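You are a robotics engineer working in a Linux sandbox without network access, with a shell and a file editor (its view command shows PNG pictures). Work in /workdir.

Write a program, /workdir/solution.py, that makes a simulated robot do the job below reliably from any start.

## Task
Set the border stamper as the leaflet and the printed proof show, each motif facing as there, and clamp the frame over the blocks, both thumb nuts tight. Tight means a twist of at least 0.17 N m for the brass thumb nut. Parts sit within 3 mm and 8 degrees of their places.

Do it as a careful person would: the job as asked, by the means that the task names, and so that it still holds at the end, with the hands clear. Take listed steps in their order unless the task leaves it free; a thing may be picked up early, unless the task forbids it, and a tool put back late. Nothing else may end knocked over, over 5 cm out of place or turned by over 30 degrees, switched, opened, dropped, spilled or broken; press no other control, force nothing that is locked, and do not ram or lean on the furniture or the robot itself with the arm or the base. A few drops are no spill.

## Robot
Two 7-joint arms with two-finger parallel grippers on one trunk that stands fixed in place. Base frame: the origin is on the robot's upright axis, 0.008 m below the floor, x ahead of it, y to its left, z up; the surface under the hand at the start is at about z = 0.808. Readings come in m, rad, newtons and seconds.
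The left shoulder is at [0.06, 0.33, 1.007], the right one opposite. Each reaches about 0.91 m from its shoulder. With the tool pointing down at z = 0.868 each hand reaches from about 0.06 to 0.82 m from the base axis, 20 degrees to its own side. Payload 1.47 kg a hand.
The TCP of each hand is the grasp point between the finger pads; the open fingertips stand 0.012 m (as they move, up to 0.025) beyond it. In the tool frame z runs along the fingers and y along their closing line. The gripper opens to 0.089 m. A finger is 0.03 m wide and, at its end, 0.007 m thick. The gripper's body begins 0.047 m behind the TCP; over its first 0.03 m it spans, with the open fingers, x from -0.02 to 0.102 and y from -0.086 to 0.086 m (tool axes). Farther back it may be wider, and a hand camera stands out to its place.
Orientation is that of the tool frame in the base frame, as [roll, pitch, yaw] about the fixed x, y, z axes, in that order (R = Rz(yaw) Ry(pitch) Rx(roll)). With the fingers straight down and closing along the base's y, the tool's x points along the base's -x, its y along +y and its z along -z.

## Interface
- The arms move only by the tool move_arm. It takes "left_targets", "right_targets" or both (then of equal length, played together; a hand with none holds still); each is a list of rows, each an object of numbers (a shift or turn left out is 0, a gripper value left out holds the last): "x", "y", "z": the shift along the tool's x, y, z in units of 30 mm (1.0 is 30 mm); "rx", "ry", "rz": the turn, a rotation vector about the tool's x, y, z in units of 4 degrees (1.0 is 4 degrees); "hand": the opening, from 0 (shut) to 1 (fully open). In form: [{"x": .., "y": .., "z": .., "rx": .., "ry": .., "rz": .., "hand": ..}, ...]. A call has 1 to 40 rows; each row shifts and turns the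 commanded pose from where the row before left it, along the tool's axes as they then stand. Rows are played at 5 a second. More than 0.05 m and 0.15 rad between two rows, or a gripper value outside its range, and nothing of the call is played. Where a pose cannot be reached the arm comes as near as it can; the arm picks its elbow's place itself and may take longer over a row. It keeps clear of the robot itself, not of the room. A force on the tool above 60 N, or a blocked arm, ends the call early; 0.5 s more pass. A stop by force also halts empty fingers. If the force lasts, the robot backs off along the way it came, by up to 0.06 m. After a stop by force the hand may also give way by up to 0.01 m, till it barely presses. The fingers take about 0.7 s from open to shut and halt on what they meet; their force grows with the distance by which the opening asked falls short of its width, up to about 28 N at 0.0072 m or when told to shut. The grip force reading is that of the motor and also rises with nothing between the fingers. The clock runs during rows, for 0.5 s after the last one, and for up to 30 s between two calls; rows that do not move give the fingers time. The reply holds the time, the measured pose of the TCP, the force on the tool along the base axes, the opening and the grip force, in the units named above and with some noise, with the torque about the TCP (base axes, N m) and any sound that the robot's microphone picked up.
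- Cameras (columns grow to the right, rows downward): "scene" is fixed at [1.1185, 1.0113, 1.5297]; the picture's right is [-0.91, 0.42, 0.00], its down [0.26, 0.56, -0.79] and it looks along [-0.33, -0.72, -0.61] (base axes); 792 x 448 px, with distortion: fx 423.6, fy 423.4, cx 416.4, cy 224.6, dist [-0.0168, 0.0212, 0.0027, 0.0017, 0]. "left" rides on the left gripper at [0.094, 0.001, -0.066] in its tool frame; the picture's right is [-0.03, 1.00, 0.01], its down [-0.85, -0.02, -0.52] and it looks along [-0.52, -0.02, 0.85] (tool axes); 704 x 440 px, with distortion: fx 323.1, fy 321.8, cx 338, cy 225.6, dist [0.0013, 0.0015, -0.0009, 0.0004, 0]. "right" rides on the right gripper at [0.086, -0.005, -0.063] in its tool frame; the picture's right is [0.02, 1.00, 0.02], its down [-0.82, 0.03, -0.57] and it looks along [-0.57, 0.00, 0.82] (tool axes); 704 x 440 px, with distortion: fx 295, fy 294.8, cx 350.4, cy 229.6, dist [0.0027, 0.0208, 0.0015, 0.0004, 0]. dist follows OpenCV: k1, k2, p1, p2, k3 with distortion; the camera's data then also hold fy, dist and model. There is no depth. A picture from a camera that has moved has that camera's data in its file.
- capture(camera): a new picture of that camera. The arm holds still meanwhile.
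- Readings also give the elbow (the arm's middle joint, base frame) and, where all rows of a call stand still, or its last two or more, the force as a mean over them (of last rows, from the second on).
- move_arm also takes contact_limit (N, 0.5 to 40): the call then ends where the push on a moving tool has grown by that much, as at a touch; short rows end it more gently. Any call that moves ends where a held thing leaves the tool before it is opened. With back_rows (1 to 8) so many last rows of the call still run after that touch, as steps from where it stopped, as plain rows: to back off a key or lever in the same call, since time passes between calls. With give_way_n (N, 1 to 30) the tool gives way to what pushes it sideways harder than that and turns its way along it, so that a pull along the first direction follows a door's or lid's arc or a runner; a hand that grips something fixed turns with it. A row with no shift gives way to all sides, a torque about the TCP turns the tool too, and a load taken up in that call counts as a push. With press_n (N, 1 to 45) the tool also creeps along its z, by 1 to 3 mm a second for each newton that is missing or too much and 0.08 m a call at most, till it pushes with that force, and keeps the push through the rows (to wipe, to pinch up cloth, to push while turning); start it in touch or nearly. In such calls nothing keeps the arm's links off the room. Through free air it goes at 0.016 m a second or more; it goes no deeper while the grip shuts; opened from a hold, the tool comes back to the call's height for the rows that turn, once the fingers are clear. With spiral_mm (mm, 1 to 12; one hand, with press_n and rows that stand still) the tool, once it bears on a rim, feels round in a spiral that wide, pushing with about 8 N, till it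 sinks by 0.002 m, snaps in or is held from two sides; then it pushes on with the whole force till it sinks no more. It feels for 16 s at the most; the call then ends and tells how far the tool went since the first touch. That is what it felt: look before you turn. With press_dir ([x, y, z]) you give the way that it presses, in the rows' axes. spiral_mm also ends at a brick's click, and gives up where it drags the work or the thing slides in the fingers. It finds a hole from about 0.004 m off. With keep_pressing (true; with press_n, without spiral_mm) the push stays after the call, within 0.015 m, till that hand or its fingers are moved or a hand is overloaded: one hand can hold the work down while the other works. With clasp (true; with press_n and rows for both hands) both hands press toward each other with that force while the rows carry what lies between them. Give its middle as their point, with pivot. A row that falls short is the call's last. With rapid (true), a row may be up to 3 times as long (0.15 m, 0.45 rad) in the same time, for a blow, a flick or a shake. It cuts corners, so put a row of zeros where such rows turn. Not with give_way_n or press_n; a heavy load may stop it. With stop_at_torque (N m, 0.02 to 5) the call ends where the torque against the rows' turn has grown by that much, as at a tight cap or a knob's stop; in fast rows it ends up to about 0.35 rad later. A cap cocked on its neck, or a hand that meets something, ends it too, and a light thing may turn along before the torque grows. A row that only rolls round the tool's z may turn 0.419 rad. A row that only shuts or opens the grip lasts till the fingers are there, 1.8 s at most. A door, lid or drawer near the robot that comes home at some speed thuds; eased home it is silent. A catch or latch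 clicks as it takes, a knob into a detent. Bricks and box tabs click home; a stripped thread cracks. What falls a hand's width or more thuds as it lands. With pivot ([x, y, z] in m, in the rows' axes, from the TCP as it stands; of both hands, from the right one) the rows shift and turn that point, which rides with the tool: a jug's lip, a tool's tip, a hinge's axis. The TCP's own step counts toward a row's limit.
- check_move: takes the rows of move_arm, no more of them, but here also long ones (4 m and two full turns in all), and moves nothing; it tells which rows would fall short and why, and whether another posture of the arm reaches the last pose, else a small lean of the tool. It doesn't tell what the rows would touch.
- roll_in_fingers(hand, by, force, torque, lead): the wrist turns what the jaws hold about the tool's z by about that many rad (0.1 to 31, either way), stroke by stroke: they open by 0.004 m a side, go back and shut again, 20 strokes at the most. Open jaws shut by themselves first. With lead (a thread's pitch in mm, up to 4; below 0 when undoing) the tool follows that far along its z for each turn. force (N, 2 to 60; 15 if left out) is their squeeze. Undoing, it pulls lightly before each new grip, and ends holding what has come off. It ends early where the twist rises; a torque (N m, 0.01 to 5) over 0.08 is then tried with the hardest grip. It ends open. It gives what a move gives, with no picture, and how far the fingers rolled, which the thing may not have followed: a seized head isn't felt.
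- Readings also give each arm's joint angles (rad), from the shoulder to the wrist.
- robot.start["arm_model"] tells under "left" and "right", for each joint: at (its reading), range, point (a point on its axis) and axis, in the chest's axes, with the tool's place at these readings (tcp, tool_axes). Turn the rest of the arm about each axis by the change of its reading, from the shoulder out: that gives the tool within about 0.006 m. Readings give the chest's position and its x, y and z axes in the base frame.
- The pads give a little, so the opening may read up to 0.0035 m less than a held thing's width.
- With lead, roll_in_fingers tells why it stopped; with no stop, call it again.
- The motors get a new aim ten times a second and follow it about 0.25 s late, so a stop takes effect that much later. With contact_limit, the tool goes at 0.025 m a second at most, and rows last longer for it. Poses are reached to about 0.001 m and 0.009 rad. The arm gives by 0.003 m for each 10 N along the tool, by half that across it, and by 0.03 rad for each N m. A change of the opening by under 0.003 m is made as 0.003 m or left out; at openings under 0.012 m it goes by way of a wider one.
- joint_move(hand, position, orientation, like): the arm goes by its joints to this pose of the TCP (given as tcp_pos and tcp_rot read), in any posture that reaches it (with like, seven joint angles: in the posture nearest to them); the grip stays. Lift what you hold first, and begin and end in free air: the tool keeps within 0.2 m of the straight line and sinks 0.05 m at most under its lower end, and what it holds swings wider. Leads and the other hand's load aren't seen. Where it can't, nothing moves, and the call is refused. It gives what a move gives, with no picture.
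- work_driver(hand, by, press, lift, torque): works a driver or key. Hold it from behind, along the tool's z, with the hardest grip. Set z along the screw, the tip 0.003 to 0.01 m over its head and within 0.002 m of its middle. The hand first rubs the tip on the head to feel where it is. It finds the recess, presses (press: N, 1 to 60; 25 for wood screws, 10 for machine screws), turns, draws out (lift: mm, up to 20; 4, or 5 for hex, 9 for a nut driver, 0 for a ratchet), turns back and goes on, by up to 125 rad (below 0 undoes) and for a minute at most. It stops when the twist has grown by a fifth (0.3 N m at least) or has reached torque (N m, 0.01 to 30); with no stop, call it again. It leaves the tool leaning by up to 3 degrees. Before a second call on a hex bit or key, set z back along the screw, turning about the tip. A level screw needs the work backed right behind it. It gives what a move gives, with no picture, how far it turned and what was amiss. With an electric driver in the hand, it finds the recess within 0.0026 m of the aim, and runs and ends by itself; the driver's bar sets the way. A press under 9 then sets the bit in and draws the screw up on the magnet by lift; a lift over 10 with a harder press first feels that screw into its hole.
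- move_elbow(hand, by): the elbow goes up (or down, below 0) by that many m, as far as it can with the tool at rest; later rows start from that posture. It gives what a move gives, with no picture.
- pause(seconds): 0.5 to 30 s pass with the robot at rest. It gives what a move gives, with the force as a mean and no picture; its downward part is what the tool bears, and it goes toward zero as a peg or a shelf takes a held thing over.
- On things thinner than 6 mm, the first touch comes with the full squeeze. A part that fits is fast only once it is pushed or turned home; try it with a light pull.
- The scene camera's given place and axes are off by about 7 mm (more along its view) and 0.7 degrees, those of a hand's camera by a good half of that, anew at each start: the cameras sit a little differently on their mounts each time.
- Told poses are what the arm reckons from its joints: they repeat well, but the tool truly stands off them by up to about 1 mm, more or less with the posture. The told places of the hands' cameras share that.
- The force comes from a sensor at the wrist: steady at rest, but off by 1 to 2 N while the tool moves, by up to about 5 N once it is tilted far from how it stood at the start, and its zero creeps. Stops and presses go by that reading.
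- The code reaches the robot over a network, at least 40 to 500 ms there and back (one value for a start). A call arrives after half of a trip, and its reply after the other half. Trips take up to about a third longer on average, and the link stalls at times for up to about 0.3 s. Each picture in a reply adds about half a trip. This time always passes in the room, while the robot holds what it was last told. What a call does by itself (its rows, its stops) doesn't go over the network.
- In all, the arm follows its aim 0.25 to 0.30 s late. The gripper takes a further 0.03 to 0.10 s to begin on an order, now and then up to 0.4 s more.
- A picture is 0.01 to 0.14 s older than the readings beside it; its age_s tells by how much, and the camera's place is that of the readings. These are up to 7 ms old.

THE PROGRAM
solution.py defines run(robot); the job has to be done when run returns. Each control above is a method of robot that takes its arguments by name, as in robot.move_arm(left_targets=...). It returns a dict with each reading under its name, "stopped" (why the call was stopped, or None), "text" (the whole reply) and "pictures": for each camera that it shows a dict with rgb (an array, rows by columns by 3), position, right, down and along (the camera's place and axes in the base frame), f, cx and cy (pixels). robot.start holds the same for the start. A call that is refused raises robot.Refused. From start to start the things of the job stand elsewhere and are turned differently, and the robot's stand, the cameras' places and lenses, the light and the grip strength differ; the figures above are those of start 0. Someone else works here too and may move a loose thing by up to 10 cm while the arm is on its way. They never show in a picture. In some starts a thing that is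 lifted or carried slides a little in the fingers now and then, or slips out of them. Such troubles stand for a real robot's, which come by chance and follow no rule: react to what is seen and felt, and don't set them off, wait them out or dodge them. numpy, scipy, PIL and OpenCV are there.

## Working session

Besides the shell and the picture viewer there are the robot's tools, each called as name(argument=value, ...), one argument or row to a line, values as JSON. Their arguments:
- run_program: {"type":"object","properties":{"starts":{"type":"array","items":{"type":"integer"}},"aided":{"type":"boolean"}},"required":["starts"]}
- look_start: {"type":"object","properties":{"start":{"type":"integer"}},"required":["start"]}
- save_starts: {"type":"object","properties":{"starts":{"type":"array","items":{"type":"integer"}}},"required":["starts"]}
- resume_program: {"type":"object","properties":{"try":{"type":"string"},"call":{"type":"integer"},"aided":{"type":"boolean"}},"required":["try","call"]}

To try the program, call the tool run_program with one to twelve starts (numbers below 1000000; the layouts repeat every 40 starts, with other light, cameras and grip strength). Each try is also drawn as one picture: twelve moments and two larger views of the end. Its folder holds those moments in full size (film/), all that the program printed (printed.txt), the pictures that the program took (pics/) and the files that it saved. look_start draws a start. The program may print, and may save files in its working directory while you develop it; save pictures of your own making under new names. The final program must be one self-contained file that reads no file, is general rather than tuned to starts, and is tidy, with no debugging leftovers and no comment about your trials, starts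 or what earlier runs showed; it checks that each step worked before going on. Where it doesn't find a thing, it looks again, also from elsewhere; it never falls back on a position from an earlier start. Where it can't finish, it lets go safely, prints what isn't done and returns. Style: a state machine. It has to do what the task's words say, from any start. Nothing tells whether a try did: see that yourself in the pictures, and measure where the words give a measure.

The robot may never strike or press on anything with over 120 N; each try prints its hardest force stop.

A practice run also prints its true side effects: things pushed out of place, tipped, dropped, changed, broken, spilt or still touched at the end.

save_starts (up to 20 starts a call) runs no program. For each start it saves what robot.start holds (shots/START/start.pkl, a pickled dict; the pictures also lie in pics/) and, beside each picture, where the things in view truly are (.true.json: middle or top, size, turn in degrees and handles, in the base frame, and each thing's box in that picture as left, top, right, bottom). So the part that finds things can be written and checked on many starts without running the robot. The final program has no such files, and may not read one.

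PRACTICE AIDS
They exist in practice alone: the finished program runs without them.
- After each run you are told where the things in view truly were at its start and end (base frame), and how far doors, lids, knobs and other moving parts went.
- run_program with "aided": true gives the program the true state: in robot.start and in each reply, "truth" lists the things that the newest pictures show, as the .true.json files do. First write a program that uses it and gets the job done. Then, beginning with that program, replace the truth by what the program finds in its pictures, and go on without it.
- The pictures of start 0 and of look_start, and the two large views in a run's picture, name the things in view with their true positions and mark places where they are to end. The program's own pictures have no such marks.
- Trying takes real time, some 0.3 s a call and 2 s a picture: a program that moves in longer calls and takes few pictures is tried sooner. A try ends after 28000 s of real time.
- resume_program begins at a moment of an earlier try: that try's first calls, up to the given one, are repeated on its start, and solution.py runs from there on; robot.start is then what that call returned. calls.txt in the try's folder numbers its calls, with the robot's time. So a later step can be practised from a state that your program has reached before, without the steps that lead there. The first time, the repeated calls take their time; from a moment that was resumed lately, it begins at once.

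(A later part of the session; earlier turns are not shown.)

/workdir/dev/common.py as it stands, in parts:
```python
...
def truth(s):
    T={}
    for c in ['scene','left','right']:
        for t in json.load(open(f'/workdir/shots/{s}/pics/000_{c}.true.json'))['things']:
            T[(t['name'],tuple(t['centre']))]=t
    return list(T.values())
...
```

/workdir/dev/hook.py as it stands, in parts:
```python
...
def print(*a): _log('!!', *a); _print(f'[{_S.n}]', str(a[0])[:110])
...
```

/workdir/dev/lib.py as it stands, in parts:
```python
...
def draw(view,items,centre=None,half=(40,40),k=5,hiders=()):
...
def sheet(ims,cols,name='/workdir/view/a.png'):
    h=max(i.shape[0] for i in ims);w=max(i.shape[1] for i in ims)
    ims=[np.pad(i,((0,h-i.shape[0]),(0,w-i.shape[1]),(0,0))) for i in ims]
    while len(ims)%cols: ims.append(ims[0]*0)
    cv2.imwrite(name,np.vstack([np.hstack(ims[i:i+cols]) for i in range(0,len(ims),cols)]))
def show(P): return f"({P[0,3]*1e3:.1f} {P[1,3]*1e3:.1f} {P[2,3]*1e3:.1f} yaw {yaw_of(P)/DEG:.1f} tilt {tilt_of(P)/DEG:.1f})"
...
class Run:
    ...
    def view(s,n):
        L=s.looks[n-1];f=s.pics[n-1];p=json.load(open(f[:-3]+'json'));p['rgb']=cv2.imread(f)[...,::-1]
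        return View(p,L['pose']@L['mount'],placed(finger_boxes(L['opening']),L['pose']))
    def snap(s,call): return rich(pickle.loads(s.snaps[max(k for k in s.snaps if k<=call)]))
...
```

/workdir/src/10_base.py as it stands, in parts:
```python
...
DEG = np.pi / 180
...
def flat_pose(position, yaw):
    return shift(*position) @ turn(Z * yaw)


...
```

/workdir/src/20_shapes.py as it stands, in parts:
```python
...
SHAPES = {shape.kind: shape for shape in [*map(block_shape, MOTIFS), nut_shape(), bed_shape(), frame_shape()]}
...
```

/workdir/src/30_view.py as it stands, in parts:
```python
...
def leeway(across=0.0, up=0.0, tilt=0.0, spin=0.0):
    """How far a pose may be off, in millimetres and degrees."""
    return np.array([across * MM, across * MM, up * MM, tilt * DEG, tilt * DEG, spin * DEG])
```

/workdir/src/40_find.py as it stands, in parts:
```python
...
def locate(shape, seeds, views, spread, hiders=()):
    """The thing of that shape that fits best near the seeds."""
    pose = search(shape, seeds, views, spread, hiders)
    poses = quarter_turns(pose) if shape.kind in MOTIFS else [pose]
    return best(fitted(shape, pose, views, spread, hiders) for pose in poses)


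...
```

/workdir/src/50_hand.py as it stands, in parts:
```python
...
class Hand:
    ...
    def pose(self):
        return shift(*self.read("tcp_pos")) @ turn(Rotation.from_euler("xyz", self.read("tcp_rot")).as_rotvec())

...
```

View /workdir/runs/026_start4/film.png

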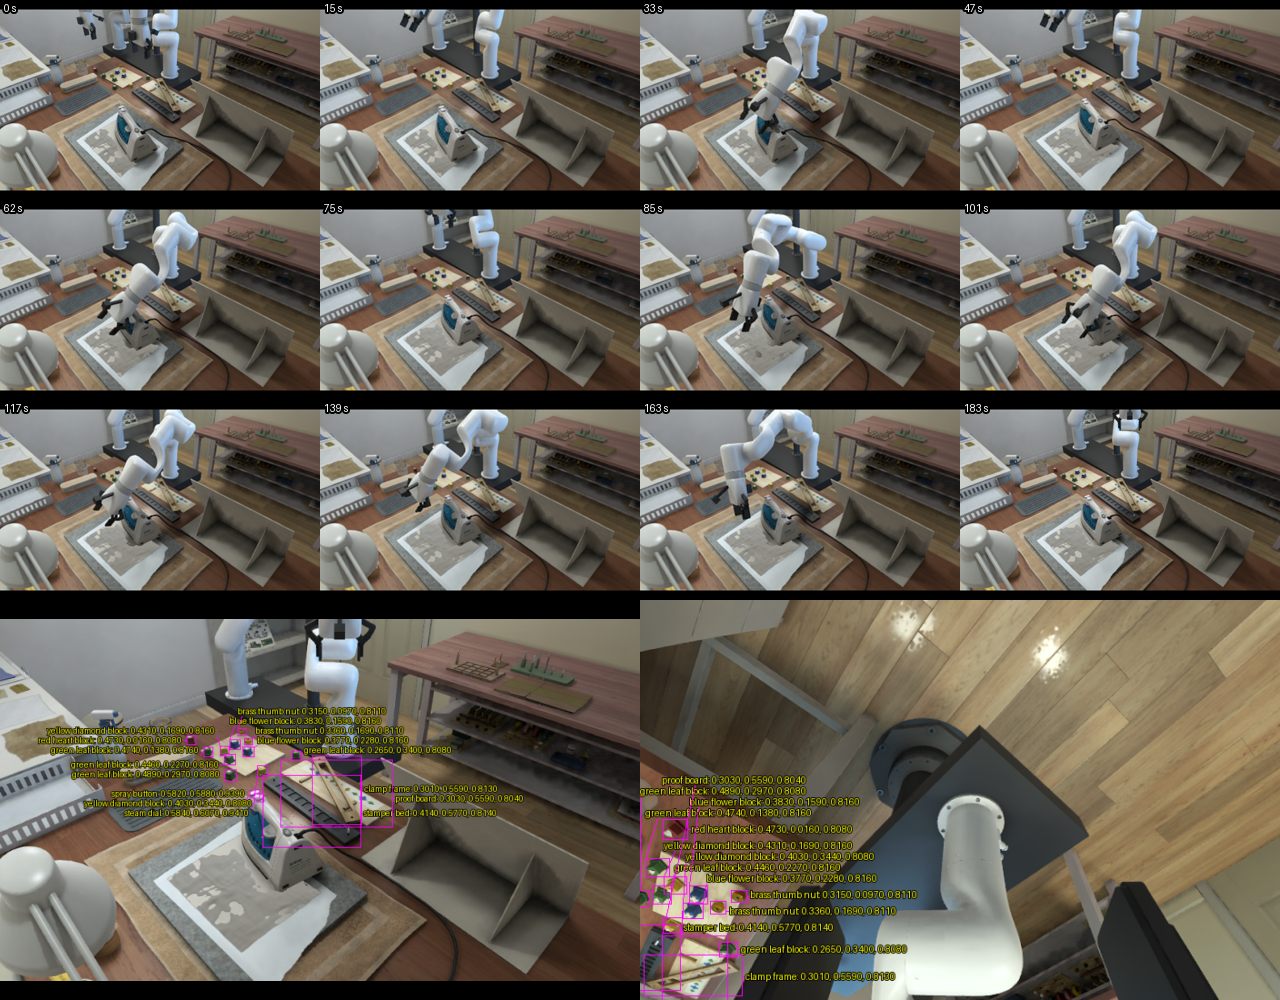

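```bash
cd /workdir && cat dev/lib.py dev/common.py; ls runs/026_start4/pics | head -5; ls shots | tr '\n' ' '; ls runs | tr '\n' ' '
```

```text
import glob,pickle,time,sys,json
from common import truth,start
for _f in sorted(glob.glob('/workdir/src/*.py')): exec(compile(open(_f).read(),_f,'exec'))
np.set_printoptions(precision=4,suppress=True,linewidth=170)
def told(p):
    C=shift(*p['position']);C[:3,:3]=Rotation.from_matrix(np.array([p['right'],p['down'],p['along']]).T).as_matrix();return C
KIND={'green leaf block':'leaf','blue flower block':'flower','yellow diamond block':'diamond','red heart block':'heart','brass thumb nut':'nut','stamper bed':'bed','clamp frame':'frame','proof board':'proof','block board':'board'}
def tpose(t): return flat_pose(np.array(t['centre'])-Z*t['size'][2]/2,t['yaw']*DEG)
def draw(view,items,centre=None,half=(40,40),k=5,hiders=()):
    c=np.rint(view.project(centre)).astype(int) if centre is not None else np.array([352,220])
    o=c-half
    M=np.array([[k,0,-o[0]*k],[0,k,-o[1]*k]],float)
    im=cv2.warpAffine((255*view.image**.7).astype(np.uint8),M,(int(2*half[0]*k),int(2*half[1]*k)),flags=cv2.INTER_CUBIC)[...,::-1].copy()
    for sh,pose in items:
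        px,n,seen=view.edges(sh,pose);seen&=view.shows(apply(pose,sh.points),hiders)
        for p in px[seen]: cv2.circle(im,tuple(np.rint((p-o)*k*4).astype(int)),4 if k>1.5 else 2,(255,0,255),-1,cv2.LINE_AA,2)
    return im
def sheet(ims,cols,name='/workdir/view/a.png'):
    h=max(i.shape[0] for i in ims);w=max(i.shape[1] for i in ims)
    ims=[np.pad(i,((0,h-i.shape[0]),(0,w-i.shape[1]),(0,0))) for i in ims]
    while len(ims)%cols: ims.append(ims[0]*0)
    cv2.imwrite(name,np.vstack([np.hstack(ims[i:i+cols]) for i in range(0,len(ims),cols)]))
def show(P): return f"({P[0,3]*1e3:.1f} {P[1,3]*1e3:.1f} {P[2,3]*1e3:.1f} yaw {yaw_of(P)/DEG:.1f} tilt {tilt_of(P)/DEG:.1f})"
def tool(st,h): return shift(*st[h+'_tcp_pos'])@turn(Rotation.from_euler('xyz',st[h+'_tcp_rot']).as_rotvec())
def calib(st,h,pics=()):
    p=dict(st['pictures'][h]);M=inv(tool(st,h))@told(p);p['rgb']=np.mean([p['rgb']]+[q['rgb'] for q in pics],0)
    v=[View(p,M)];sh=finger_shape(st[h+'_grip_width'])
    q=refine(sh,search(sh,np.eye(4),v,leeway(4,4),sigmas=(6,4,3,2,1.4,1,0,0)),v,leeway(3,3,.25,.25))
    return inv(M)@inv(q)@M,score(sh,q,v),v[0],sh,q
SETS=sorted(glob.glob('/workdir/runs/01[12]_start*/data.pkl'),key=lambda f:int(f.split('start')[1].split('/')[0]))
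def load(f):
    st,D=pickle.load(open(f,'rb'))
    T=list({(t['name'],tuple(t['centre'])):t for d in D for t in d[5] if t['name'] in KIND}.values())
    E={h:calib(st,h,[d[2] for d in D if d[1]==h])[0] for h in ('left','right')}
    V={}
    for d in D: V.setdefault((d[0],d[1][0]),[]).append(View(d[2],told(d[2])@E[d[1]],[b.at(d[3]) for b in finger_boxes(d[4])]))
    for t in T: t['kind']=KIND[t['name']]
    return int(f.split('start')[1].split('/')[0]),V,T,{t['kind']:tpose(t) for t in T}
class Fake:
    def __init__(s,st): s.start=st
def bench_of(T):
    K={KIND[t['name']]:t for t in T if t['name'] in KIND}
    b=Bench(Thing('bed',tpose(K['bed'])))
    b.frame=Thing('frame',tpose(K['frame']));b.board=Box.slab(*K['board']['size'][:2],0,BOARD_TOP).at(at_height(tpose(K['board']),b.home[2,3]))
    b.proof=Box.slab(.35,.105,0,BOARD_TOP).at(at_height(tpose(K['proof']),b.home[2,3]) if 'proof' in K else b.at(.01,-.12)@turn(Z*.06))
    b.loose=[Thing(KIND[t['name']],tpose(t)) for t in T if KIND.get(t['name']) in list(MOTIFS)+['nut']]
    for t in T:
        if t['name']=='filling cup': b.cup=np.array(t['centre'])-Z*.0475
    return b

def rich(o):
    if isinstance(o, tuple) and len(o) == 2 and isinstance(o[0], str) and o[0][0] == '@':
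        x = object.__new__(globals()[o[0][1:]]); vars(x).update(rich(o[1])); return x
    if isinstance(o, list): return [rich(v) for v in o]
    if type(o) is dict: return {k: rich(v) for k, v in o.items()}
    return o
class Run:
    def __init__(s,d):
        s.d=D=f'/workdir/runs/{d}/';s.looks=pickle.load(open(D+'looks.pkl','rb'));s.pics=sorted(glob.glob(D+'pics/*.png'),key=lambda f:int(f.split('/')[-1].split('_')[0]))[-len(s.looks):]
        s.snaps=pickle.load(open(D+'snap.pkl','rb')) if glob.glob(D+'snap.pkl') else {}
    def view(s,n):
        L=s.looks[n-1];f=s.pics[n-1];p=json.load(open(f[:-3]+'json'));p['rgb']=cv2.imread(f)[...,::-1]
        return View(p,L['pose']@L['mount'],placed(finger_boxes(L['opening']),L['pose']))
    def snap(s,call): return rich(pickle.loads(s.snaps[max(k for k in s.snaps if k<=call)]))
    def bench(s,n): return s.snap(s.looks[n-1]['n']-1)['bench']
import json,glob,pickle,numpy as np,cv2
def truth(s):
    T={}
    for c in ['scene','left','right']:
        for t in json.load(open(f'/workdir/shots/{s}/pics/000_{c}.true.json'))['things']:
            T[(t['name'],tuple(t['centre']))]=t
    return list(T.values())
def start(s): return pickle.load(open(f'/workdir/shots/{s}/start.pkl','rb'))
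def proj(p,X):
    R=np.array([p['right'],p['down'],p['along']]);q=(X-np.array(p['position']))@R.T
    z=np.maximum(q[...,2],1e-3);x=q[...,0]/z;y=q[...,1]/z
    k1,k2,p1,p2,k3=p['dist'];r=np.minimum(x*x+y*y,3);g=1+k1*r+k2*r*r+k3*r**3
    return np.stack([p['f']*(x*g+2*p1*x*y+p2*(r+2*x*x))+p['cx'],p['fy']*(y*g+p1*(r+2*y*y)+2*p2*x*y)+p['cy']],-1)
def ortho(p,o,ex,ey,w,h,res):
    a,b=np.meshgrid((np.arange(w)-w/2)*res,(np.arange(h)-h/2)*res)
    X=o+a[...,None]*ex+b[...,None]*ey
    uv=proj(p,X).astype(np.float32)
    return cv2.remap(p['rgb'],uv[...,0],uv[...,1],cv2.INTER_CUBIC)
000_left.json
000_left.png
000_right.json
000_right.png
000_scene.json
0 1 10 11 12 13 14 15 16 17 18 19 2 20 21 22 23 24 25 26 27 3 4 5 6 7 8 9 002_start1 004_start16 005_start25 006_start25 007_start25 008_start0 009_start25 010_start25 011_start0 011_start1 011_start7 012_start11 012_start12 012_start15 012_start2 012_start20 012_start24 012_start27 012_start5 012_start7 012_start8 013_start0 014_start0 015_start0 016_start0 017_start0 018_start0 019_start0 019_start1 019_start2 019_start3 020_start3 021_start3 022_start2 023_start2 024_start1 025_start2 026_start1 026_start2 026_start3 026_start4 
```

```bash
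cd /workdir/dev && cat > t.py <<'E'
from lib import *
R=Run('026_start4');v=R.view(1)
b=R.snaps and R.snap(5)['bench'];print(show(b.bed.pose),b.bed.fit)
T=[t for t in R.looks[0]['truth'] if t['name']=='stamper bed'];print(T)
P=flat_pose((.414,.577,.814-.0175),-91*DEG)
t=locate(SHAPES['bed'],P,[v],leeway(5,6,0,1));print(show(t.pose),t.fit)
sheet([draw(v,[(SHAPES['bed'],b.bed.pose),(SHAPES['bed'],t.pose)],half=(352,220),k=1.5)],1)
for s in range(28):
    K={t['name']:t for t in truth(s)}
    if 'stamper bed' in K: print(s,np.round(K['stamper bed']['centre'],2),round(K['stamper bed']['yaw']),end=' | ')
E
timeout 100 python t.py
```

```text
(901.4 660.4 807.8 yaw -87.2 tilt 0.0) 0.5106459662752474
[{'name': 'stamper bed', 'centre': [0.414, 0.577, 0.814], 'size': [0.35, 0.056, 0.035], 'yaw': -91.0, 'tilt': 0, 'foot_top_z': [0.796, 0.831]}]
(410.7 580.4 797.3 yaw -90.5 tilt 0.0) 0.8029672649372073
0 [0.79 0.07 0.82] -140 | 1 [0.75 0.23 0.81] -131 | 2 [0.72 0.25 0.81] -90 | 3 [0.79 0.03 0.81] -130 | 4 [0.41 0.58 0.81] -91 | 5 [0.82 0.26 0.82] -136 | 6 [0.76 0.04 0.81] -137 | 7 [0.8  0.13 0.82] -138 | 8 [0.58 0.23 0.81] -93 | 9 [0.78 0.06 0.82] -140 | 10 [0.81 0.1  0.81] -141 | 11 [0.78 0.24 0.83] -131 | 12 [0.76 0.25 0.82] -130 | 13 [0.8  0.1  0.82] -131 | 14 [0.79 0.22 0.82] -125 | 15 [0.79 0.06 0.82] -134 | 16 [0.44 0.21 0.82] -90 | 17 [0.79 0.1  0.81] -140 | 18 [0.56 0.24 0.83] -94 | 19 [0.6  0.24 0.81] -91 | 20 [0.82 0.11 0.83] -133 | 21 [0.77 0.16 0.81] -134 | 22 [0.61 0.49 0.81] -100 | 23 [0.8  0.08 0.81] -131 | 24 [0.82 0.09 0.82] -135 | 25 [0.42 0.55 0.82] -88 | 26 [ 0.75 -0.03  0.82] -139 | 27 [0.81 0.06 0.82] -139 | 
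```

View /workdir/view/a.png

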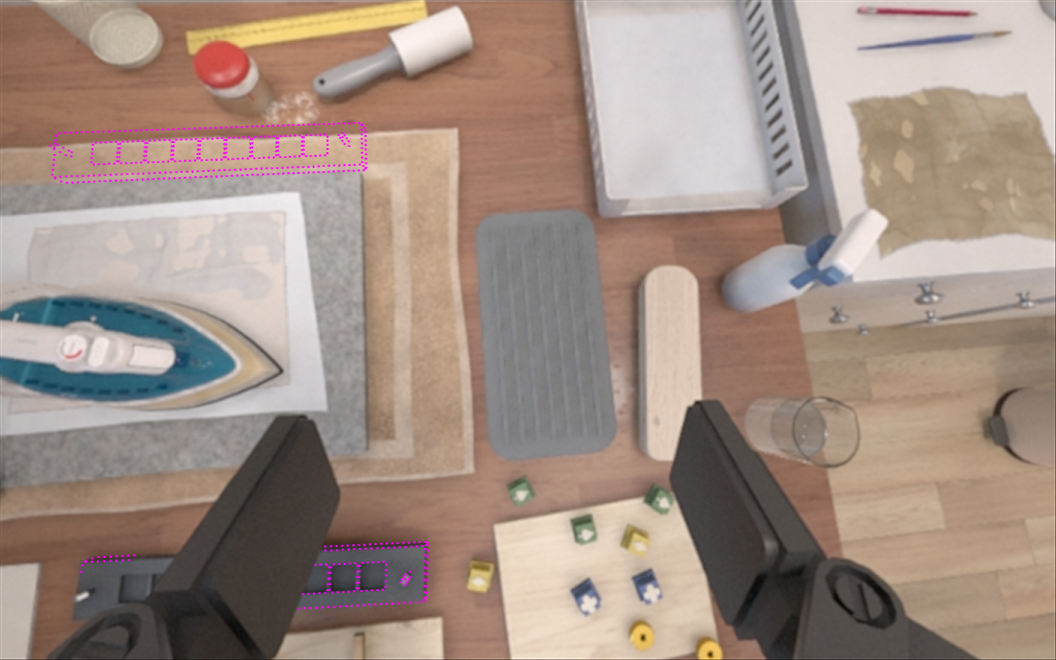

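```bash
cd /workdir && grep -v "feel\|  bed\|  load\|held\|confirm" runs/026_start1/log.txt | cut -c1-150 | grep -v parts | tail -50; grep parts runs/026_start1/log.txt | sed -E 's/(leaf|flower|heart|diamond)\([^)]*\)[0-9.]+ ?//g' | cut -c1-250
```

```text
[306 p54 614s] SET_BLOCK cpu 92
[322 p56 641s]   FIT True left leaf tool off [3.  1.1 0.6] lean 0 head 0
[324 p56 643s] SET_BLOCK cpu 94
[324 p56 643s] CHECK_BLOCKS cpu 94
[333 p59 656s]   sits True leaf (0.8 -0.2 -1.0 y0.2 t0.8) 0.70 err[ 0.   0.2 -0.2] y-0.4 t0
[333 p59 656s]   sits True flower (-0.3 -1.0 -1.2 y90.2 t1.6) 0.68 err[ 0.1  0.7 -0.4] y-0.4 t0
[333 p59 656s]   sits True leaf (-0.7 -0.0 -1.3 y-0.6 t2.0) 0.71 err[ 0.7  0.3 -0.5] y-0.2 t0
[333 p59 656s]   sits True diamond (0.3 0.2 -1.4 y178.3 t0.6) 0.80 err[ 0.3  0.  -0.5] y-0.3 t0
[333 p59 656s]   sits True heart (0.1 0.3 -1.4 y-1.1 t0.3) 0.76 err[-0.7  0.2 -0.6] y-0.7 t0
[333 p59 656s]   sits True diamond (0.4 0.1 -1.3 y-0.1 t1.0) 0.78 err[-0.1  0.5 -0.5] y-0.7 t0
[333 p59 656s]   sits True leaf (0.5 -0.9 -0.9 y0.1 t1.5) 0.71 err[-0.1 -0.5 -0. ] y-0.4 t0
[333 p59 656s]   sits True flower (-0.7 -0.7 -1.7 y89.2 t1.2) 0.67 err[-0.7 -0.7 -0.8] y-0.4 t0
[333 p59 656s]   sits True leaf (1.4 -0.7 -1.4 y-0.8 t1.3) 0.68 err[-1.2  0.3 -0.6] y-0.4 t0
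[333 p59 656s] PUT_FRAME cpu 103
[335 p59 671s]   UNTWIST left [ 0.  -0.2 -0.   1.7  0.   1.7  0. ]
[356 p64 709s]   FIT True left frame tool off [ 0.2 -0.   0.4] lean 0 head 180
[367 p67 724s]   sits True frame (-1.0 -0.2 0.3 y-0.1 t0.1) 0.71 err[-0.4  0.3  0.6] y0.3 t0
[367 p67 724s] PUT_NUT cpu 114
[369 p67 735s]   UNTWIST left [ 0.  -0.2 -0.   1.7 -0.   1.7  0. ]
[385 p69 772s]   FIT True left nut tool off [-1.5 -1.   0.3] lean 1 head -179
[387 p69 775s] TIGHTEN_NUT cpu 117
[392 p69 784s]   press  [0.8607, 1.1714]
[393 p69 842s]   roll None 14.992 z 0.8591 
[394 p69 904s]   roll None 14.992 z 0.8585 
[395 p69 929s]   roll the twist at the wrist rose to the torque asked for 4.154 z 0.858 39]|chest position: [-0.0001, 0.0, 1.0068]|chest axes: [[1.0, 
[415 p75 958s]   sits True nut (0.7 -0.5 -0.7 y-0.5 t3.4) 0.81 err[ 0.1 -0.1 -1.2] y-8.2 t0
[415 p75 958s] PUT_NUT cpu 133
[423 p77 978s]   UNTWIST left [ 0.  -0.2  0.   1.7 -0.   1.7  0. ]
[426 p78 983s] !! PUT_NUT: there is no way to take the nut
[426 p78 983s] RECOVER cpu 142
[447 p84 1023s] COUNT_PARTS cpu 158
[447 p84 1023s] PUT_NUT cpu 158
[456 p87 1039s] !! PUT_NUT: there is no way to take the nut
[456 p87 1039s] RECOVER cpu 168
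[477 p93 1084s] COUNT_PARTS cpu 190
[477 p93 1084s] PUT_NUT cpu 190
[485 p95 1106s]   UNTWIST left [ 0.  -0.2  0.   1.7 -0.   1.7  0. ]
[488 p96 1111s] !! PUT_NUT: the nut is not where it was
[488 p96 1111s] RECOVER cpu 200
[509 p102 1155s] COUNT_PARTS cpu 216
[509 p102 1155s] PUT_NUT cpu 216
[517 p104 1174s]   UNTWIST left [-0.  -0.2  0.   1.7  0.   1.7 -0. ]
[520 p105 1178s] !! PUT_NUT: there is no way to take the nut
[520 p105 1178s] RECOVER cpu 227
[541 p111 1221s] COUNT_PARTS cpu 244
[541 p111 1221s] PUT_NUT cpu 244
[550 p114 1238s] !! PUT_NUT: there is no way to take the nut
[550 p114 1238s] WITHDRAW cpu 256
[554 p114 1258s] !! Not done: 1 of the nuts are not tight; the stamper is not back in its place.
[554 p114 1258s] end cpu 256
[32 p10 56s]   parts nut(464.3 -95.0 8.0 y-121.3 t0.0)0.90 nut(458.7 -153.2 11.9 y-176.1 t90.3)0.63 
[52 p16 103s]   parts nut(464.3 -95.0 8.0 y-121.3 t0.0)0.90 nut(458.7 -153.2 11.9 y-176.1 t90.3)0.63 
[61 p19 129s]   parts nut(464.1 -95.0 8.0 y72.8 t0.0)0.85 nut(458.9 -153.3 12.3 y-22.2 t89.8)0.53 
[70 p22 146s]   parts nut(463.8 -94.6 8.0 y131.9 t0.0)0.88 nut(458.9 -153.3 12.3 y-22.2 t89.8)0.53 
[139 p30 261s]   parts nut(463.8 -94.6 8.0 y131.9 t0.0)0.88 nut(458.9 -153.3 12.3 y-22.2 t89.8)0.53 
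[160 p34 294s]   parts nut(463.6 -94.9 8.0 y105.4 t0.0)0.84 nut(458.9 -153.3 12.3 y-22.2 t89.8)0.53 
[426 p78 983s]   parts nut(459.1 -153.4 12.5 y-174.8 t90.2)0.49
[447 p84 1023s]   parts nut(458.5 -153.2 12.5 y3.8 t90.5)0.58
[456 p87 1039s]   parts nut(459.3 -153.3 12.5 y-174.8 t90.6)0.49
[477 p93 1084s]   parts nut(459.0 -152.7 11.2 y3.8 t90.3)0.58
[488 p96 1111s]   parts
[509 p102 1155s]   parts nut(459.0 -152.9 11.8 y3.5 t90.3)0.57
[520 p105 1178s]   parts nut(459.1 -153.4 12.1 y11.3 t90.4)0.50
[541 p111 1221s]   parts nut(458.7 -152.9 12.0 y4.0 t90.8)0.58
[550 p114 1238s]   parts nut(459.1 -153.4 12.3 y4.5 t90.5)0.49
```

```bash
cd /workdir/dev && cat > t.py <<'E'
from lib import *
R=Run('026_start1');n=len(R.looks);b=R.snap(550)['bench']
print([t for L in R.looks[-3:] for t in L['truth'] if 'nut' in t['name']][:2])
for p in b.loose: print(p.kind,show(p.pose),p.fit,p.pose[:3,2])
c=np.array([.325,-.016,.806])
sheet([draw(R.view(k),[(p.shape,p.pose) for p in b.loose],c,half=(60,50),k=3) for k in range(n-5,n+1)],3)
for d in ('019_start0','019_start1','019_start2','019_start3','026_start1','026_start2'): print(Run(d).snap(5)['bench'].bed.fit)
E
timeout 100 python t.py
```

```text
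[{'name': 'brass thumb nut', 'centre': [0.325, -0.016, 0.806], 'size': [0.026, 0.026, 0.015], 'yaw': -126.0, 'tilt': 90, 'foot_top_z': [0.788, 0.825]}, {'name': 'brass thumb nut', 'centre': [0.624, 0.095, 0.831], 'size': [0.026, 0.026, 0.015], 'yaw': -127.0, 'tilt': 0, 'foot_top_z': [0.823, 0.838]}]
nut (330.6 -20.6 806.1 yaw -126.2 tilt 90.5) 0.4878474445661696 [-0.8117  0.584  -0.0091]Traceback (most recent call last):
  File "/workdir/dev/t.py", line 7, in <module>
    for d in ('019_start0','019_start1','019_start2','019_start3','026_start1','026_start2'): print(Run(d).snap(5)['bench'].bed.fit)
                                                                                                    ~~~~~~~~~~~^^^
  File "/workdir/dev/lib.py", line 64, in snap
    def snap(s,call): return rich(pickle.loads(s.snaps[max(k for k in s.snaps if k<=call)]))
                                                       ~~~^^^^^^^^^^^^^^^^^^^^^^^^^^^^^^^
ValueError: max() iterable argument is empty
```

View /workdir/view/a.png

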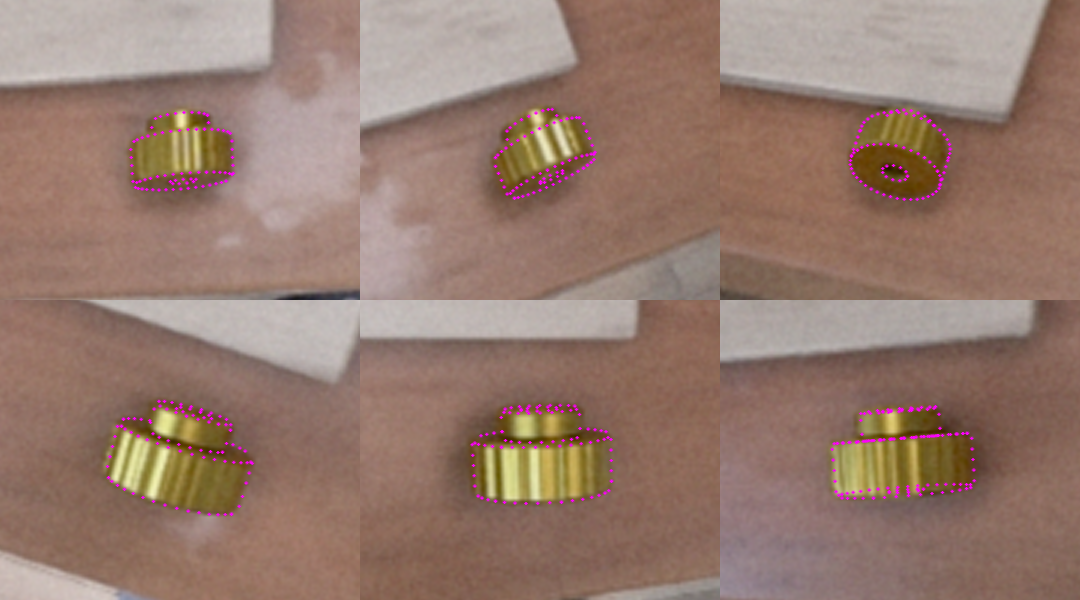

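```bash
cd /workdir && grep -n "PUT_FRAME\|place\|UNTW" runs/026_start2/log.txt | cut -c1-200; dev/lg 026_start2 415 560 150 | grep -v "sits\|parts" | head -70; echo; dev/lg 026_start3 345 440 150 | grep -v "sits T"| head -60; grep -h FIT runs/026*/log.txt | cut -d']' -f2- | sed 's/ \+/ /g; s/tool off//; s/FIT//'
```

```text
19:[98 p29 194s]   place (293.8 8.9 0.0 y3.0 t0.0) board (332.6 -36.8 0.0 y6.6 t0.0) cup [552.5 170.    0. ]
162:[366 p69 784s] PUT_FRAME cpu 105
282:[506 p76 1102s] !! PUT_FRAME: the frame did not go into its place
302:[605 p103 1307s] !! Not done: the frame is not on; 2 of the nuts are not tight; the stamper is not back in its place.
[415 p74] feel True [ 2.1 9. 24.9] -1.50 [-0.4 -0.4 -0.9]
[416 p74] feel True [ 0.4 6.2 25.9] -1.19 [-0.5 -0.1 -1.3]
[417 p74] feel True [ 2.2 6.3 25.4] -0.98 [-0.4 -0.6 -1.2]
[418 p74] feel True [-0.2 8.8 25.4] -0.47 [-1.8 -0.3 -1. ]
[419 p74] feel True [ 0.3 4.5 25.5] -0.04 [-1.8 -0.4 -0.7]
[420 p74] feel True [ 1.7 8.1 25.4] 0.22 [-1.3 -0.3 -0.7]
[421 p74] feel True [-0.4 6.7 25.2] 0.64 [-1.3 -0.3 -0.9]
[422 p74] feel True [ 0.8 4.3 25.8] 0.92 [ 0.2 -0.2 -0.9]
[423 p74] feel True [ 0.3 8.7 25.5] 0.82 [-0.4 -0.2 -0.8]
[424 p74] feel True [-0.4 3.8 25.8] 0.68 [-0.4 0.2 -1.3]
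[425 p74] feel True [ 2.2 5.8 25.8] 0.62 [ 0.7 -0.5 -0.9]
[426 p74] feel True [-0.6 6.8 25. ] 0.25 [ 1.1 -0.4 -0.6]
[427 p74] feel True [ 0.5 1.8 25.4] 0.11 [ 1.8 0.5 -0.8]
[428 p74] feel True [ 0.4 6.8 25.2] -0.34 [ 0.9 -0.4 -0.8]
[429 p74] feel True [-2.6 3.2 26.2] -0.31 [-0.4 0.2 -1.1]
[429 p74] FIT False left frame tool off [ 10. 1. -21.] lean 24 head 0
[433 p75] load (-6.4 0.3 29.4 y-179.8 t155.8) err[0.2 0.2 2.3] y0.0 t1
[433 p75] bed True (285.5 5.6 6.0 y3.5 t0.0) 0.71 err[-0.1 2.1 -1.5] y0.4 t1
[434 p75] feel True [-0.8 -0.3 24.3] 0.04 [-1.1 -2.8 -1.1]
[435 p75] feel True [ 0.8 -0.9 25. ] 0.22 [-1. -3.4 -1. ]
[436 p75] feel True [ 1. -0.7 24.6] -0.03 [-0.3 -4.1 -1.8]
[437 p75] feel True [ 0.4 0.1 23.2] -0.03 [-1. -3.5 -1.9]
[438 p75] feel True [ 1.2 -1.3 23.2] -0.17 [-0.7 -3.5 -1.1]
[439 p75] feel True [ 2. 0.8 22.1] -0.28 [-1. -3.1 -1.2]
[440 p75] feel True [ 1.1 -0. 22. ] -0.38 [-0.5 -3.5 -1.2]
[441 p75] feel True [ 1.9 -0.4 22.7] -0.58 [ 0.2 -4.7 -1.5]
[442 p75] feel True [ 0.7 1.1 18.1] -0.06 [-0.1 -1.7 -1.7]
[443 p75] feel True [-0.1 0.1 17. ] -0.00 [-0.6 -0.8 -1.1]
[444 p75] feel True [ 0.5 -2. 24.8] 0.28 [-0.7 -1.7 -1.2]
[445 p75] feel True [ 0.8 -0.2 27.5] 0.38 [-0.4 -1.3 -1.7]
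[446 p75] feel True [-0.9 -0.1 17.7] -0.43 [ 0.2 -1.1 0.1]
[447 p75] feel True [0.1 0.2 7.9] -0.10 [-0.5 -0.6 0. ]
[448 p75] feel True [-0.1 -1.7 25.3] -0.02 [-1.8 -2.6 -0.8]
[449 p75] feel True [0.3 1.9 7.5] 0.20 [-0.8 -1.3 -0.2]
[450 p75] feel True [0. 0. 7.5] 0.00 [-1. -1.2 -0.1]
[451 p75] feel True [-0.4 -0.1 16.7] 0.02 [-0.7 -0.9 -0.3]
[452 p75] feel True [-0.2 -0.1 16.5] 0.00 [-0.4 -1.2 -0.5]
[453 p75] feel True [ 0.4 -0. 7.5] -0.02 [ 0.4 -1.3 0.1]
[454 p75] feel True [0. 0. 7.5] 0.00 [ 0.4 -1.3 0. ]
[455 p75] feel True [-2.1 2.6 7.5] -0.06 [ 0.1 -1. -0.5]
[456 p75] feel True [-0.1 0.1 7.5] -0.00 [ 0.3 -1.3 0.1]
[457 p75] feel True [-0.1 -0.9 23.5] -0.31 [-0.4 -1.4 0. ]
[458 p75] feel True [ 0.1 1.8 25.3] 0.31 [-0.3 -0.6 -1.3]
[459 p75] feel True [-2.6 -0.1 25.1] 0.61 [-0.8 1.3 -1.6]
[460 p75] feel True [-0.2 -1.5 7.9] -0.23 [-0.7 -0.8 0. ]
[461 p75] feel True [0. 0. 7.7] 0.21 [-0.5 -1.1 -0.3]
[462 p75] feel True [-0.1 1.8 26. ] -0.28 [ 0. 0.7 -1.2]
[463 p75] feel True [-0.1 -3.6 26. ] -0.65 [-0.5 0.3 -1.1]
[464 p75] feel True [ 3. -2.1 25. ] -0.76 [-2.1 0.2 -0.1]
[465 p75] feel True [-0.1 -0.2 24.4] -0.18 [-0.7 -0.9 -1.5]
[466 p75] feel True [ 1.4 -4. 25.9] 0.41 [-0.4 -1.9 -1.7]
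[467 p75] feel True [ 1.5 0.2 24. ] 0.04 [ 0.2 -0.6 -0.8]
[468 p75] feel True [-1.1 -3.8 23.8] 0.05 [ 0.1 -0.8 -1.4]
[468 p75] FIT False left frame tool off [ 9.4 0.4 -18.6] lean 24 head 0
[472 p76] load (-6.7 0.2 29.2 y179.9 t155.8) err[-0.2 1.2 2.7] y-0.4 t0
[472 p76] bed True (284.7 6.1 6.0 y3.4 t0.0) 0.70 err[ 0.4 1.9 -1.5] y0.2 t1
[473 p76] feel True [ 0.3 0.2 15.6] -0.26 [ 0. -1. -1.3]
[474 p76] feel True [ 0.1 -0.3 7.6] -0.00 [-0.5 -1. -0.4]
[475 p76] feel True [ 0.3 -0.4 7.7] 0.42 [-0.7 -0.8 -0.1]
[476 p76] feel True [0. 0. 7.7] 0.00 [-0.7 -0.7 -0.1]
[477 p76] feel True [ 0.3 -0.1 25.8] 0.14 [ 0.3 -1.3 -0.3]
[478 p76] feel True [-1.2 0.4 26. ] -0.47 [-1.2 -0.7 -0.1]
[479 p76] feel True [ 0.1 -0.7 25.9] -0.16 [-0.1 -1.7 -0.3]
[480 p76] feel True [0.6 0.7 7.6] 0.02 [ 0. -0.8 -0.3]
[481 p76] feel True [-0.2 0.1 7.6] 0.00 [-0.7 -0.3 0. ]
[482 p76] feel True [-0.2 -0.3 23.6] 0.15 [-0.5 -1.4 -1.3]
[483 p76] feel True [ 1.3 -0.7 26. ] 0.12 [ 0. -2.9 -1.6]
[484 p76] feel True [-0.8 1.2 9.1] 0.21 [ 0.2 -0.8 -1.5]
[485 p76] feel True [ 0.7 -0.2 7.4] -0.00 [-0.2 -0.8 -0.4]
[486 p76] feel True [-1.1 -1.7 7.5] 0.22 [ 0.1 -0.7 -1.2]

[355 p61] confirm left frame (5.3 -104.1 16.0 y-3.0 t0.0) 0.63 err[-0.5 -0.2 1.6] y-0.3 t0
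[357 p61] feel False [ 0.1 0.4 -0.9] -0.34 [ 0.4 -0.2 0.5]
[358 p61] held frame 42.1 (0.2 -0.0 24.7 y-0.0 t180.0)
[362 p62] load (4.1 0.1 24.7 y0.2 t180.0) err[2.5 1.5 0.7] y0.0 t1
[362 p62] bed True (306.1 -58.7 6.8 y-20.3 t0.4) 0.63 err[-0.1 -0.1 0.9] y0.5 t1
[363 p62] feel True [ 0.1 -0.9 22.5] 0.03 [ 0.5 -0.1 1.1]
[364 p62] feel True [ 0.2 0.3 22.8] 0.04 [ 0.1 -0.2 1.1]
[365 p62] feel True [-0.3 0.2 23. ] -0.57 [ 0.8 -0.2 1.6]
[366 p62] feel True [-0.6 0.4 23.8] 0.10 [ 0.5 -0.1 0.7]
[367 p62] feel True [ 1. -0.9 22.5] 0.35 [ 0.5 -0.3 0.6]
[368 p62] feel True [-0.1 -0.3 22.8] -0.36 [0.1 0. 0.5]
[369 p62] feel True [ 0.4 0. 22.7] 0.05 [ 0.2 -0.1 1.3]
[370 p62] feel True [-0.7 0.6 22.4] 0.17 [0.2 0.1 0.8]
[371 p62] feel True [ 0.2 0.9 18.3] 0.00 [ 1.6 0.1 -0.2]
[372 p62] feel False [ 0. -0.9 3.5] 0.00 [2.6 1.7 3.9]
[372 p62] FIT True left frame tool off [ 2.3 0.1 -0.5] lean 1 head -180
[383 p65] bed True (306.3 -58.4 6.8 y-20.1 t0.4) 0.76 err[ 0. -0.4 0.9] y0.7 t1
[383 p65] sits False frame (-1.0 -0.7 -0.4 y0.1 t3.7) 0.72 err[ 0.4 -0.2 0.4] y-0.3 t1
[383 p65] !! PUT_FRAME: not in place: frame
[383 p65] RECOVER cpu 89
[395 p68] bed True (306.1 -58.7 6.8 y-20.2 t0.4) 0.67 err[-0.1 -0.1 0.9] y0.5 t1
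[404 p71] STOW_FRAME cpu 101
[407 p72] confirm left frame (307.5 -58.6 22.2 y-20.0 t4.3) 0.66 err[-0.1 0. 0.8] y-0.3 t1
[409 p72] feel False [-0.4 -0.6 -0.4] 0.04 [ 0.4 -0.1 0.5]
[410 p72] held frame 42.4 (0.5 -0.0 25.2 y180.0 t180.0)
[414 p72] feel True [ 0.4 -0.2 12.5] -0.11 [1. 0.2 0.6]
[416 p72] put (19.4 -103.7 16.0 y-2.5 t0.0)
[416 p72] COUNT_PARTS cpu 102
[416 p72] CHECK_BLOCKS cpu 102
[425 p75] bed True (306.3 -58.1 6.8 y-20.3 t0.4) 0.75 err[0.2 0.4 0.9] y0.4 t1
[425 p75] PUT_FRAME cpu 112
[437 p79] confirm left frame (19.1 -103.6 16.0 y-2.5 t0.0) 0.61 err[-0. -0. 1.6] y0.3 t0
[439 p79] feel False [-0.3 0.1 -0.1] 0.05 [0.4 0.3 0.5]
[440 p79] held frame 42.1 (0.0 -0.0 25.6 y180.0 t179.7)
  True left leaf  [-0.5 -0.2 1.4] lean 0 head 1
  True left flower  [-0.7 -0.3 1.1] lean 0 head 0
  True left leaf  [-0.2 0.1 0.5] lean 0 head 0
  True left diamond  [0.4 3.4 1.3] lean 0 head -2
  True left heart  [-0.4 0.4 0.9] lean 0 head 0
  True left diamond  [-2. 0.8 0.9] lean 0 head 0
  True left leaf  [0.2 0.3 0.8] lean 0 head -180
  True left flower  [-2.2 1.1 1.2] lean 1 head 0
  True left leaf  [3. 1.1 0.6] lean 0 head 0
  True left frame  [ 0.2 -0. 0.4] lean 0 head 180
  True left nut  [-1.5 -1. 0.3] lean 1 head -179
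  True left leaf  [-0. -0.4 0.5] lean 0 head 0
  True left flower  [ 0.1 -0.1 0.6] lean 30 head 0
  True left leaf  [-1.3 0.7 1.5] lean 15 head 0
  True left diamond  [0.5 0.4 0.2] lean 30 head 0
  True right heart  [-1.3 -0.3 -0.9] lean 30 head -180
  True right diamond  [-0.6 -0.7 -1.1] lean 16 head 180
  True right leaf  [ 0.9 0.3 -1.2] lean 15 head 1
  True right flower  [ 0. -0.9 -1.3] lean 1 head 0
  True right leaf  [-1.2 -0.7 -1.2] lean 0 head -180
  False left frame  [ 10. 1. -21.] lean 24 head 0
  False left frame  [ 9.4 0.4 -18.6] lean 24 head 0
  False left frame  [ 9.9 -1.4 -18.9] lean 24 head 1
  True right leaf  [0.8 0.7 0.9] lean 1 head -180
  True right flower  [-2.7 0.6 3. ] lean 0 head 180
  True right leaf  [-1.8 -0.4 2.5] lean 2 head 179
  True right diamond  [0.1 0.2 0.2] lean 0 head 180
  True right heart  [-1.8 -0.2 2.6] lean 1 head 180
  True left diamond  [-0.1 -0.1 0.3] lean 1 head 180
  True left leaf  [0.3 0.1 0.2] lean 1 head 180
  True left flower  [-5. 0.3 3. ] lean 0 head -1
  True left leaf  [-0.7 0.1 0.7] lean 0 head 180
  True left frame  [ 2.3 0.1 -0.5] lean 1 head -180
  True left frame  [ 2.6 1. -0.6] lean 1 head 0
  True right nut  [0.1 0.2 0.1] lean 1 head -180
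  True right nut  [ 0.3 0.1 -0.3] lean 0 head -180
```

View /workdir/runs/026_start2/film.png

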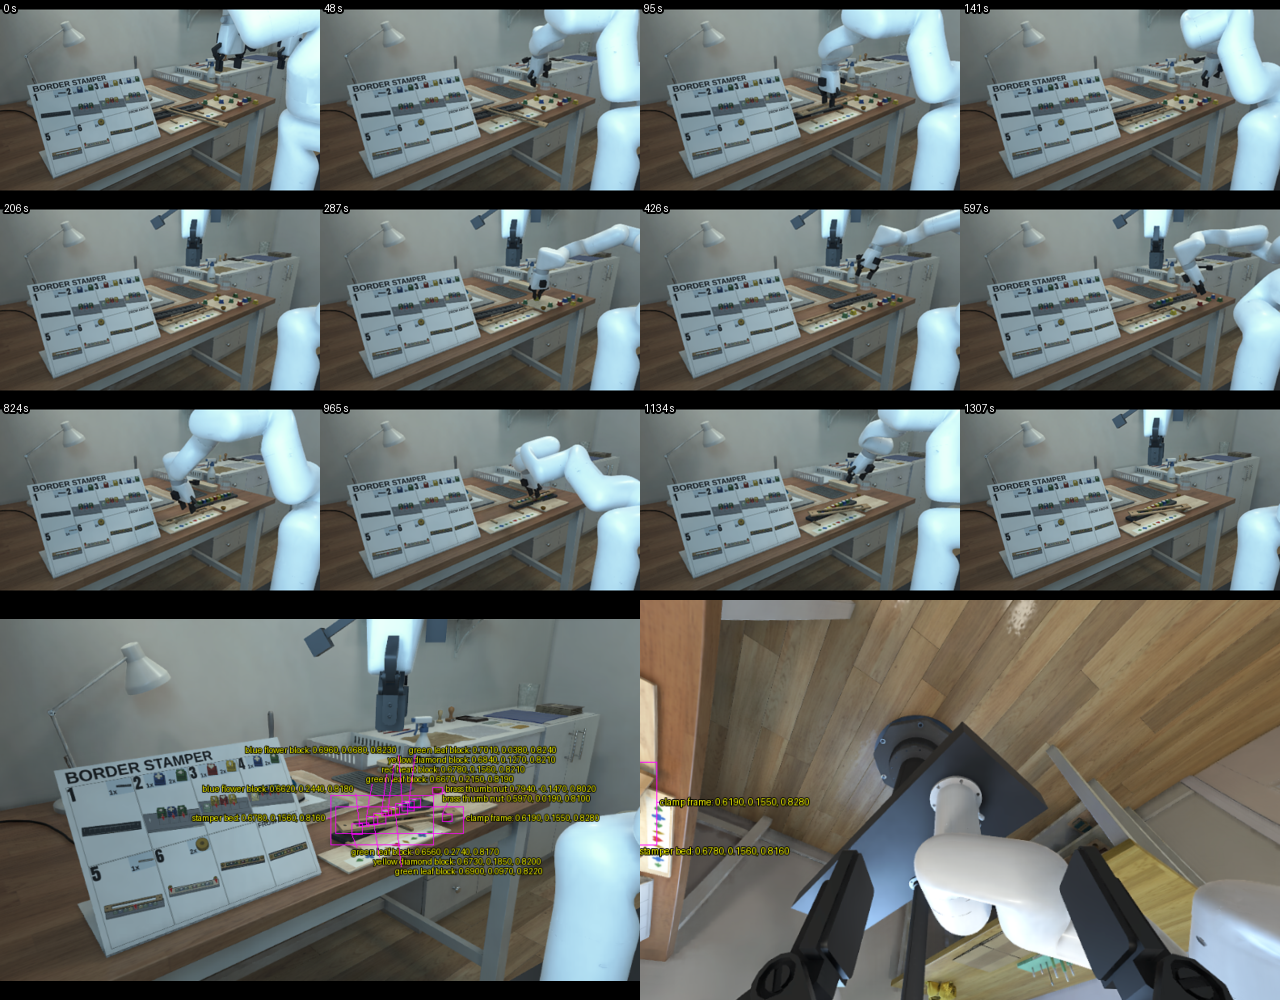

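```bash
cd /workdir && dev/lg 026_start2 366 402 150 | grep -v "sits\|parts"; dev/lg 026_start2 503 540 150; awk '$1==388||$1==434||$1==505' runs/026_start2/joints.txt | cut -d' ' -f1-11; sed -n '507,516p' runs/026_start2/calls.txt | cut -c1-200; dev/lg 026_start3 441 462
cd dev; cat > t.py <<'E'
from lib import *
R=Run('026_start2')
sheet([draw(R.view(k),[],half=(352,220),k=1) for k in (74,75,76,77)],2)
E
timeout 100 python t.py
```

```text
[366 p69] bed True (288.2 5.0 6.0 y3.2 t0.0) 0.71 err[-0.7 0.4 -1.5] y0.1 t1
[366 p69] PUT_FRAME cpu 105
[379 p73] confirm left frame (17.6 -91.1 16.0 y-173.6 t0.0) 0.67 err[ 0. 0.3 -1. ] y0.2 t0
[385 p73] feel False [ 0. -0.4 -0.6] -0.05 [-0.7 -0.6 -0.1]
[386 p73] held frame 42.0 (-6.9 -0.0 29.2 y180.0 t155.8)
[390 p74] load (-6.4 0.3 29.4 y179.9 t155.8) err[-0. 0.4 2.4] y0.0 t1
[390 p74] bed True (287.0 5.6 6.0 y3.5 t0.0) 0.71 err[-0.1 1.6 -1.5] y0.3 t1
[391 p74] feel True [-0.1 0. 23.5] 0.06 [-0.9 -2.9 -1. ]
[392 p74] feel True [-0.3 -0.7 21.8] 0.20 [-0.6 -3.9 -1.4]
[393 p74] feel True [ 0.4 -0.1 19.5] -0.27 [-1.6 -2.9 -0.5]
[394 p74] feel True [0.2 0.5 7.5] 0.16 [ 0.8 -4.9 -0.7]
[395 p74] feel True [-0.1 1.5 8. ] -0.42 [-0.6 -3.1 -1.1]
[396 p74] feel True [0. 0.1 7.5] 0.21 [-1.9 -3. 0.3]
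[397 p74] feel True [0.4 0.6 7.5] -0.39 [-1.8 -3.1 0.1]
[398 p74] feel True [0.1 0. 7.4] 0.05 [-2. -3. 0.1]
[399 p74] feel True [1. 3.1 7.4] -0.51 [-1.1 -1.7 0.1]
[400 p74] feel True [-0.3 0.1 7.4] 0.00 [-1. -1.9 -0.1]
[401 p74] feel True [-0.1 2.9 7.4] -0.66 [-1.3 -3.4 -0.3]
[402 p74] feel True [-0.1 0. 7.4] 0.00 [-1. -2.2 0.2]
[503 p76] feel True [ 0.6 -0.1 25.2] 0.62 [ 0.7 -1.3 -1.3]
[504 p76] feel True [-0. 6. 25.9] 0.96 [ 1.1 -1.1 -1.1]
[505 p76] feel True [-0.3 1. 24.3] 0.00 [ 0.3 -0.3 -1.1]
[505 p76] FIT False left frame tool off [ 9.9 -1.4 -18.9] lean 24 head 1
[506 p76] !! PUT_FRAME: the frame did not go into its place
[506 p76] RECOVER cpu 115
[509 p76] STOP stopped in row 12 (left hand): the held thing left the tool; the commanded pose is now the measured one
[509 p76] SHORT left (626.6 224.1 896.1 y-84.0 t154.9) goal (622.0 241.3 894.4 y-83.5 t155.8) n 1 joints [-0.316, 0.41, 0.412, 1.815, 0.347, 0.906, -1
[520 p79] bed True (271.2 -1.9 6.0 y10.9 t0.0) 0.38 err[ 32.5 -175.5 1.5] y-0.2 t2
[538 p85] STOW_FRAME cpu 147
[538 p85] !! STOW_FRAME: there is no way to take the frame
[538 p85] RECOVER cpu 148
388 0.267 1.031 0.295 0.845 0.143 1.1 -1.173 0.7171 -0.0314 0.8801
434 0.25 1.023 0.312 0.904 0.131 1.047 -1.175 0.7171 -0.028 0.8662
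505 0.25 1.063 0.335 0.833 0.094 1.093 -1.15 0.7198 -0.0284 0.8662
507 1103.6 s pause
508 1104.8 s move_arm
509 1108.1 s move_arm
510 1109.3 s move_arm
511 1110.5 s move_arm
512 1113.6 s move_arm
513 1114.9 s pause
514 1115.2 s capture
515 1117.1 s move_arm
516 1118.4 s pause
[444 p80] load (3.0 0.0 25.6 y179.9 t179.7) err[-3.6 -1.8 1.7] y-0.3 t1
[444 p80] bed True (306.9 -58.5 6.8 y-20.4 t0.4) 0.63 err[-0.4 0.2 0.9] y0.3 t1
[445 p80] feel True [ 0.2 -0.5 22.6] 0.20 [0.1 0. 0.7]
[446 p80] feel True [-0.3 -0.2 22.9] -0.08 [0.6 0.1 1. ]
[447 p80] feel True [ 0. 0.9 22.6] -0.43 [0.9 0. 1. ]
[448 p80] feel True [-0.3 -0.8 23.6] 0.45 [0.3 0.1 0.9]
[449 p80] feel True [ 0.7 0.1 22.8] -0.04 [0.5 0.2 0.8]
[450 p80] feel True [-1.1 0.1 17.8] 0.01 [ 0.1 -0.9 0.3]
[451 p80] feel False [ 0. -0.3 3.6] 0.00 [-1. -1.2 4.9]
[451 p80] FIT True left frame tool off [ 2.6 1. -0.6] lean 1 head 0
[462 p83] bed True (306.1 -58.5 6.8 y-20.3 t0.4) 0.75 err[ 0.1 -0.2 0.9] y0.5 t1
[462 p83] sits True frame (1.6 0.2 -0.6 y-0.0 t1.9) 0.72 err[ 1.3 -0.1 0.3] y0.5 t1
[462 p83] PUT_NUT cpu 124
```

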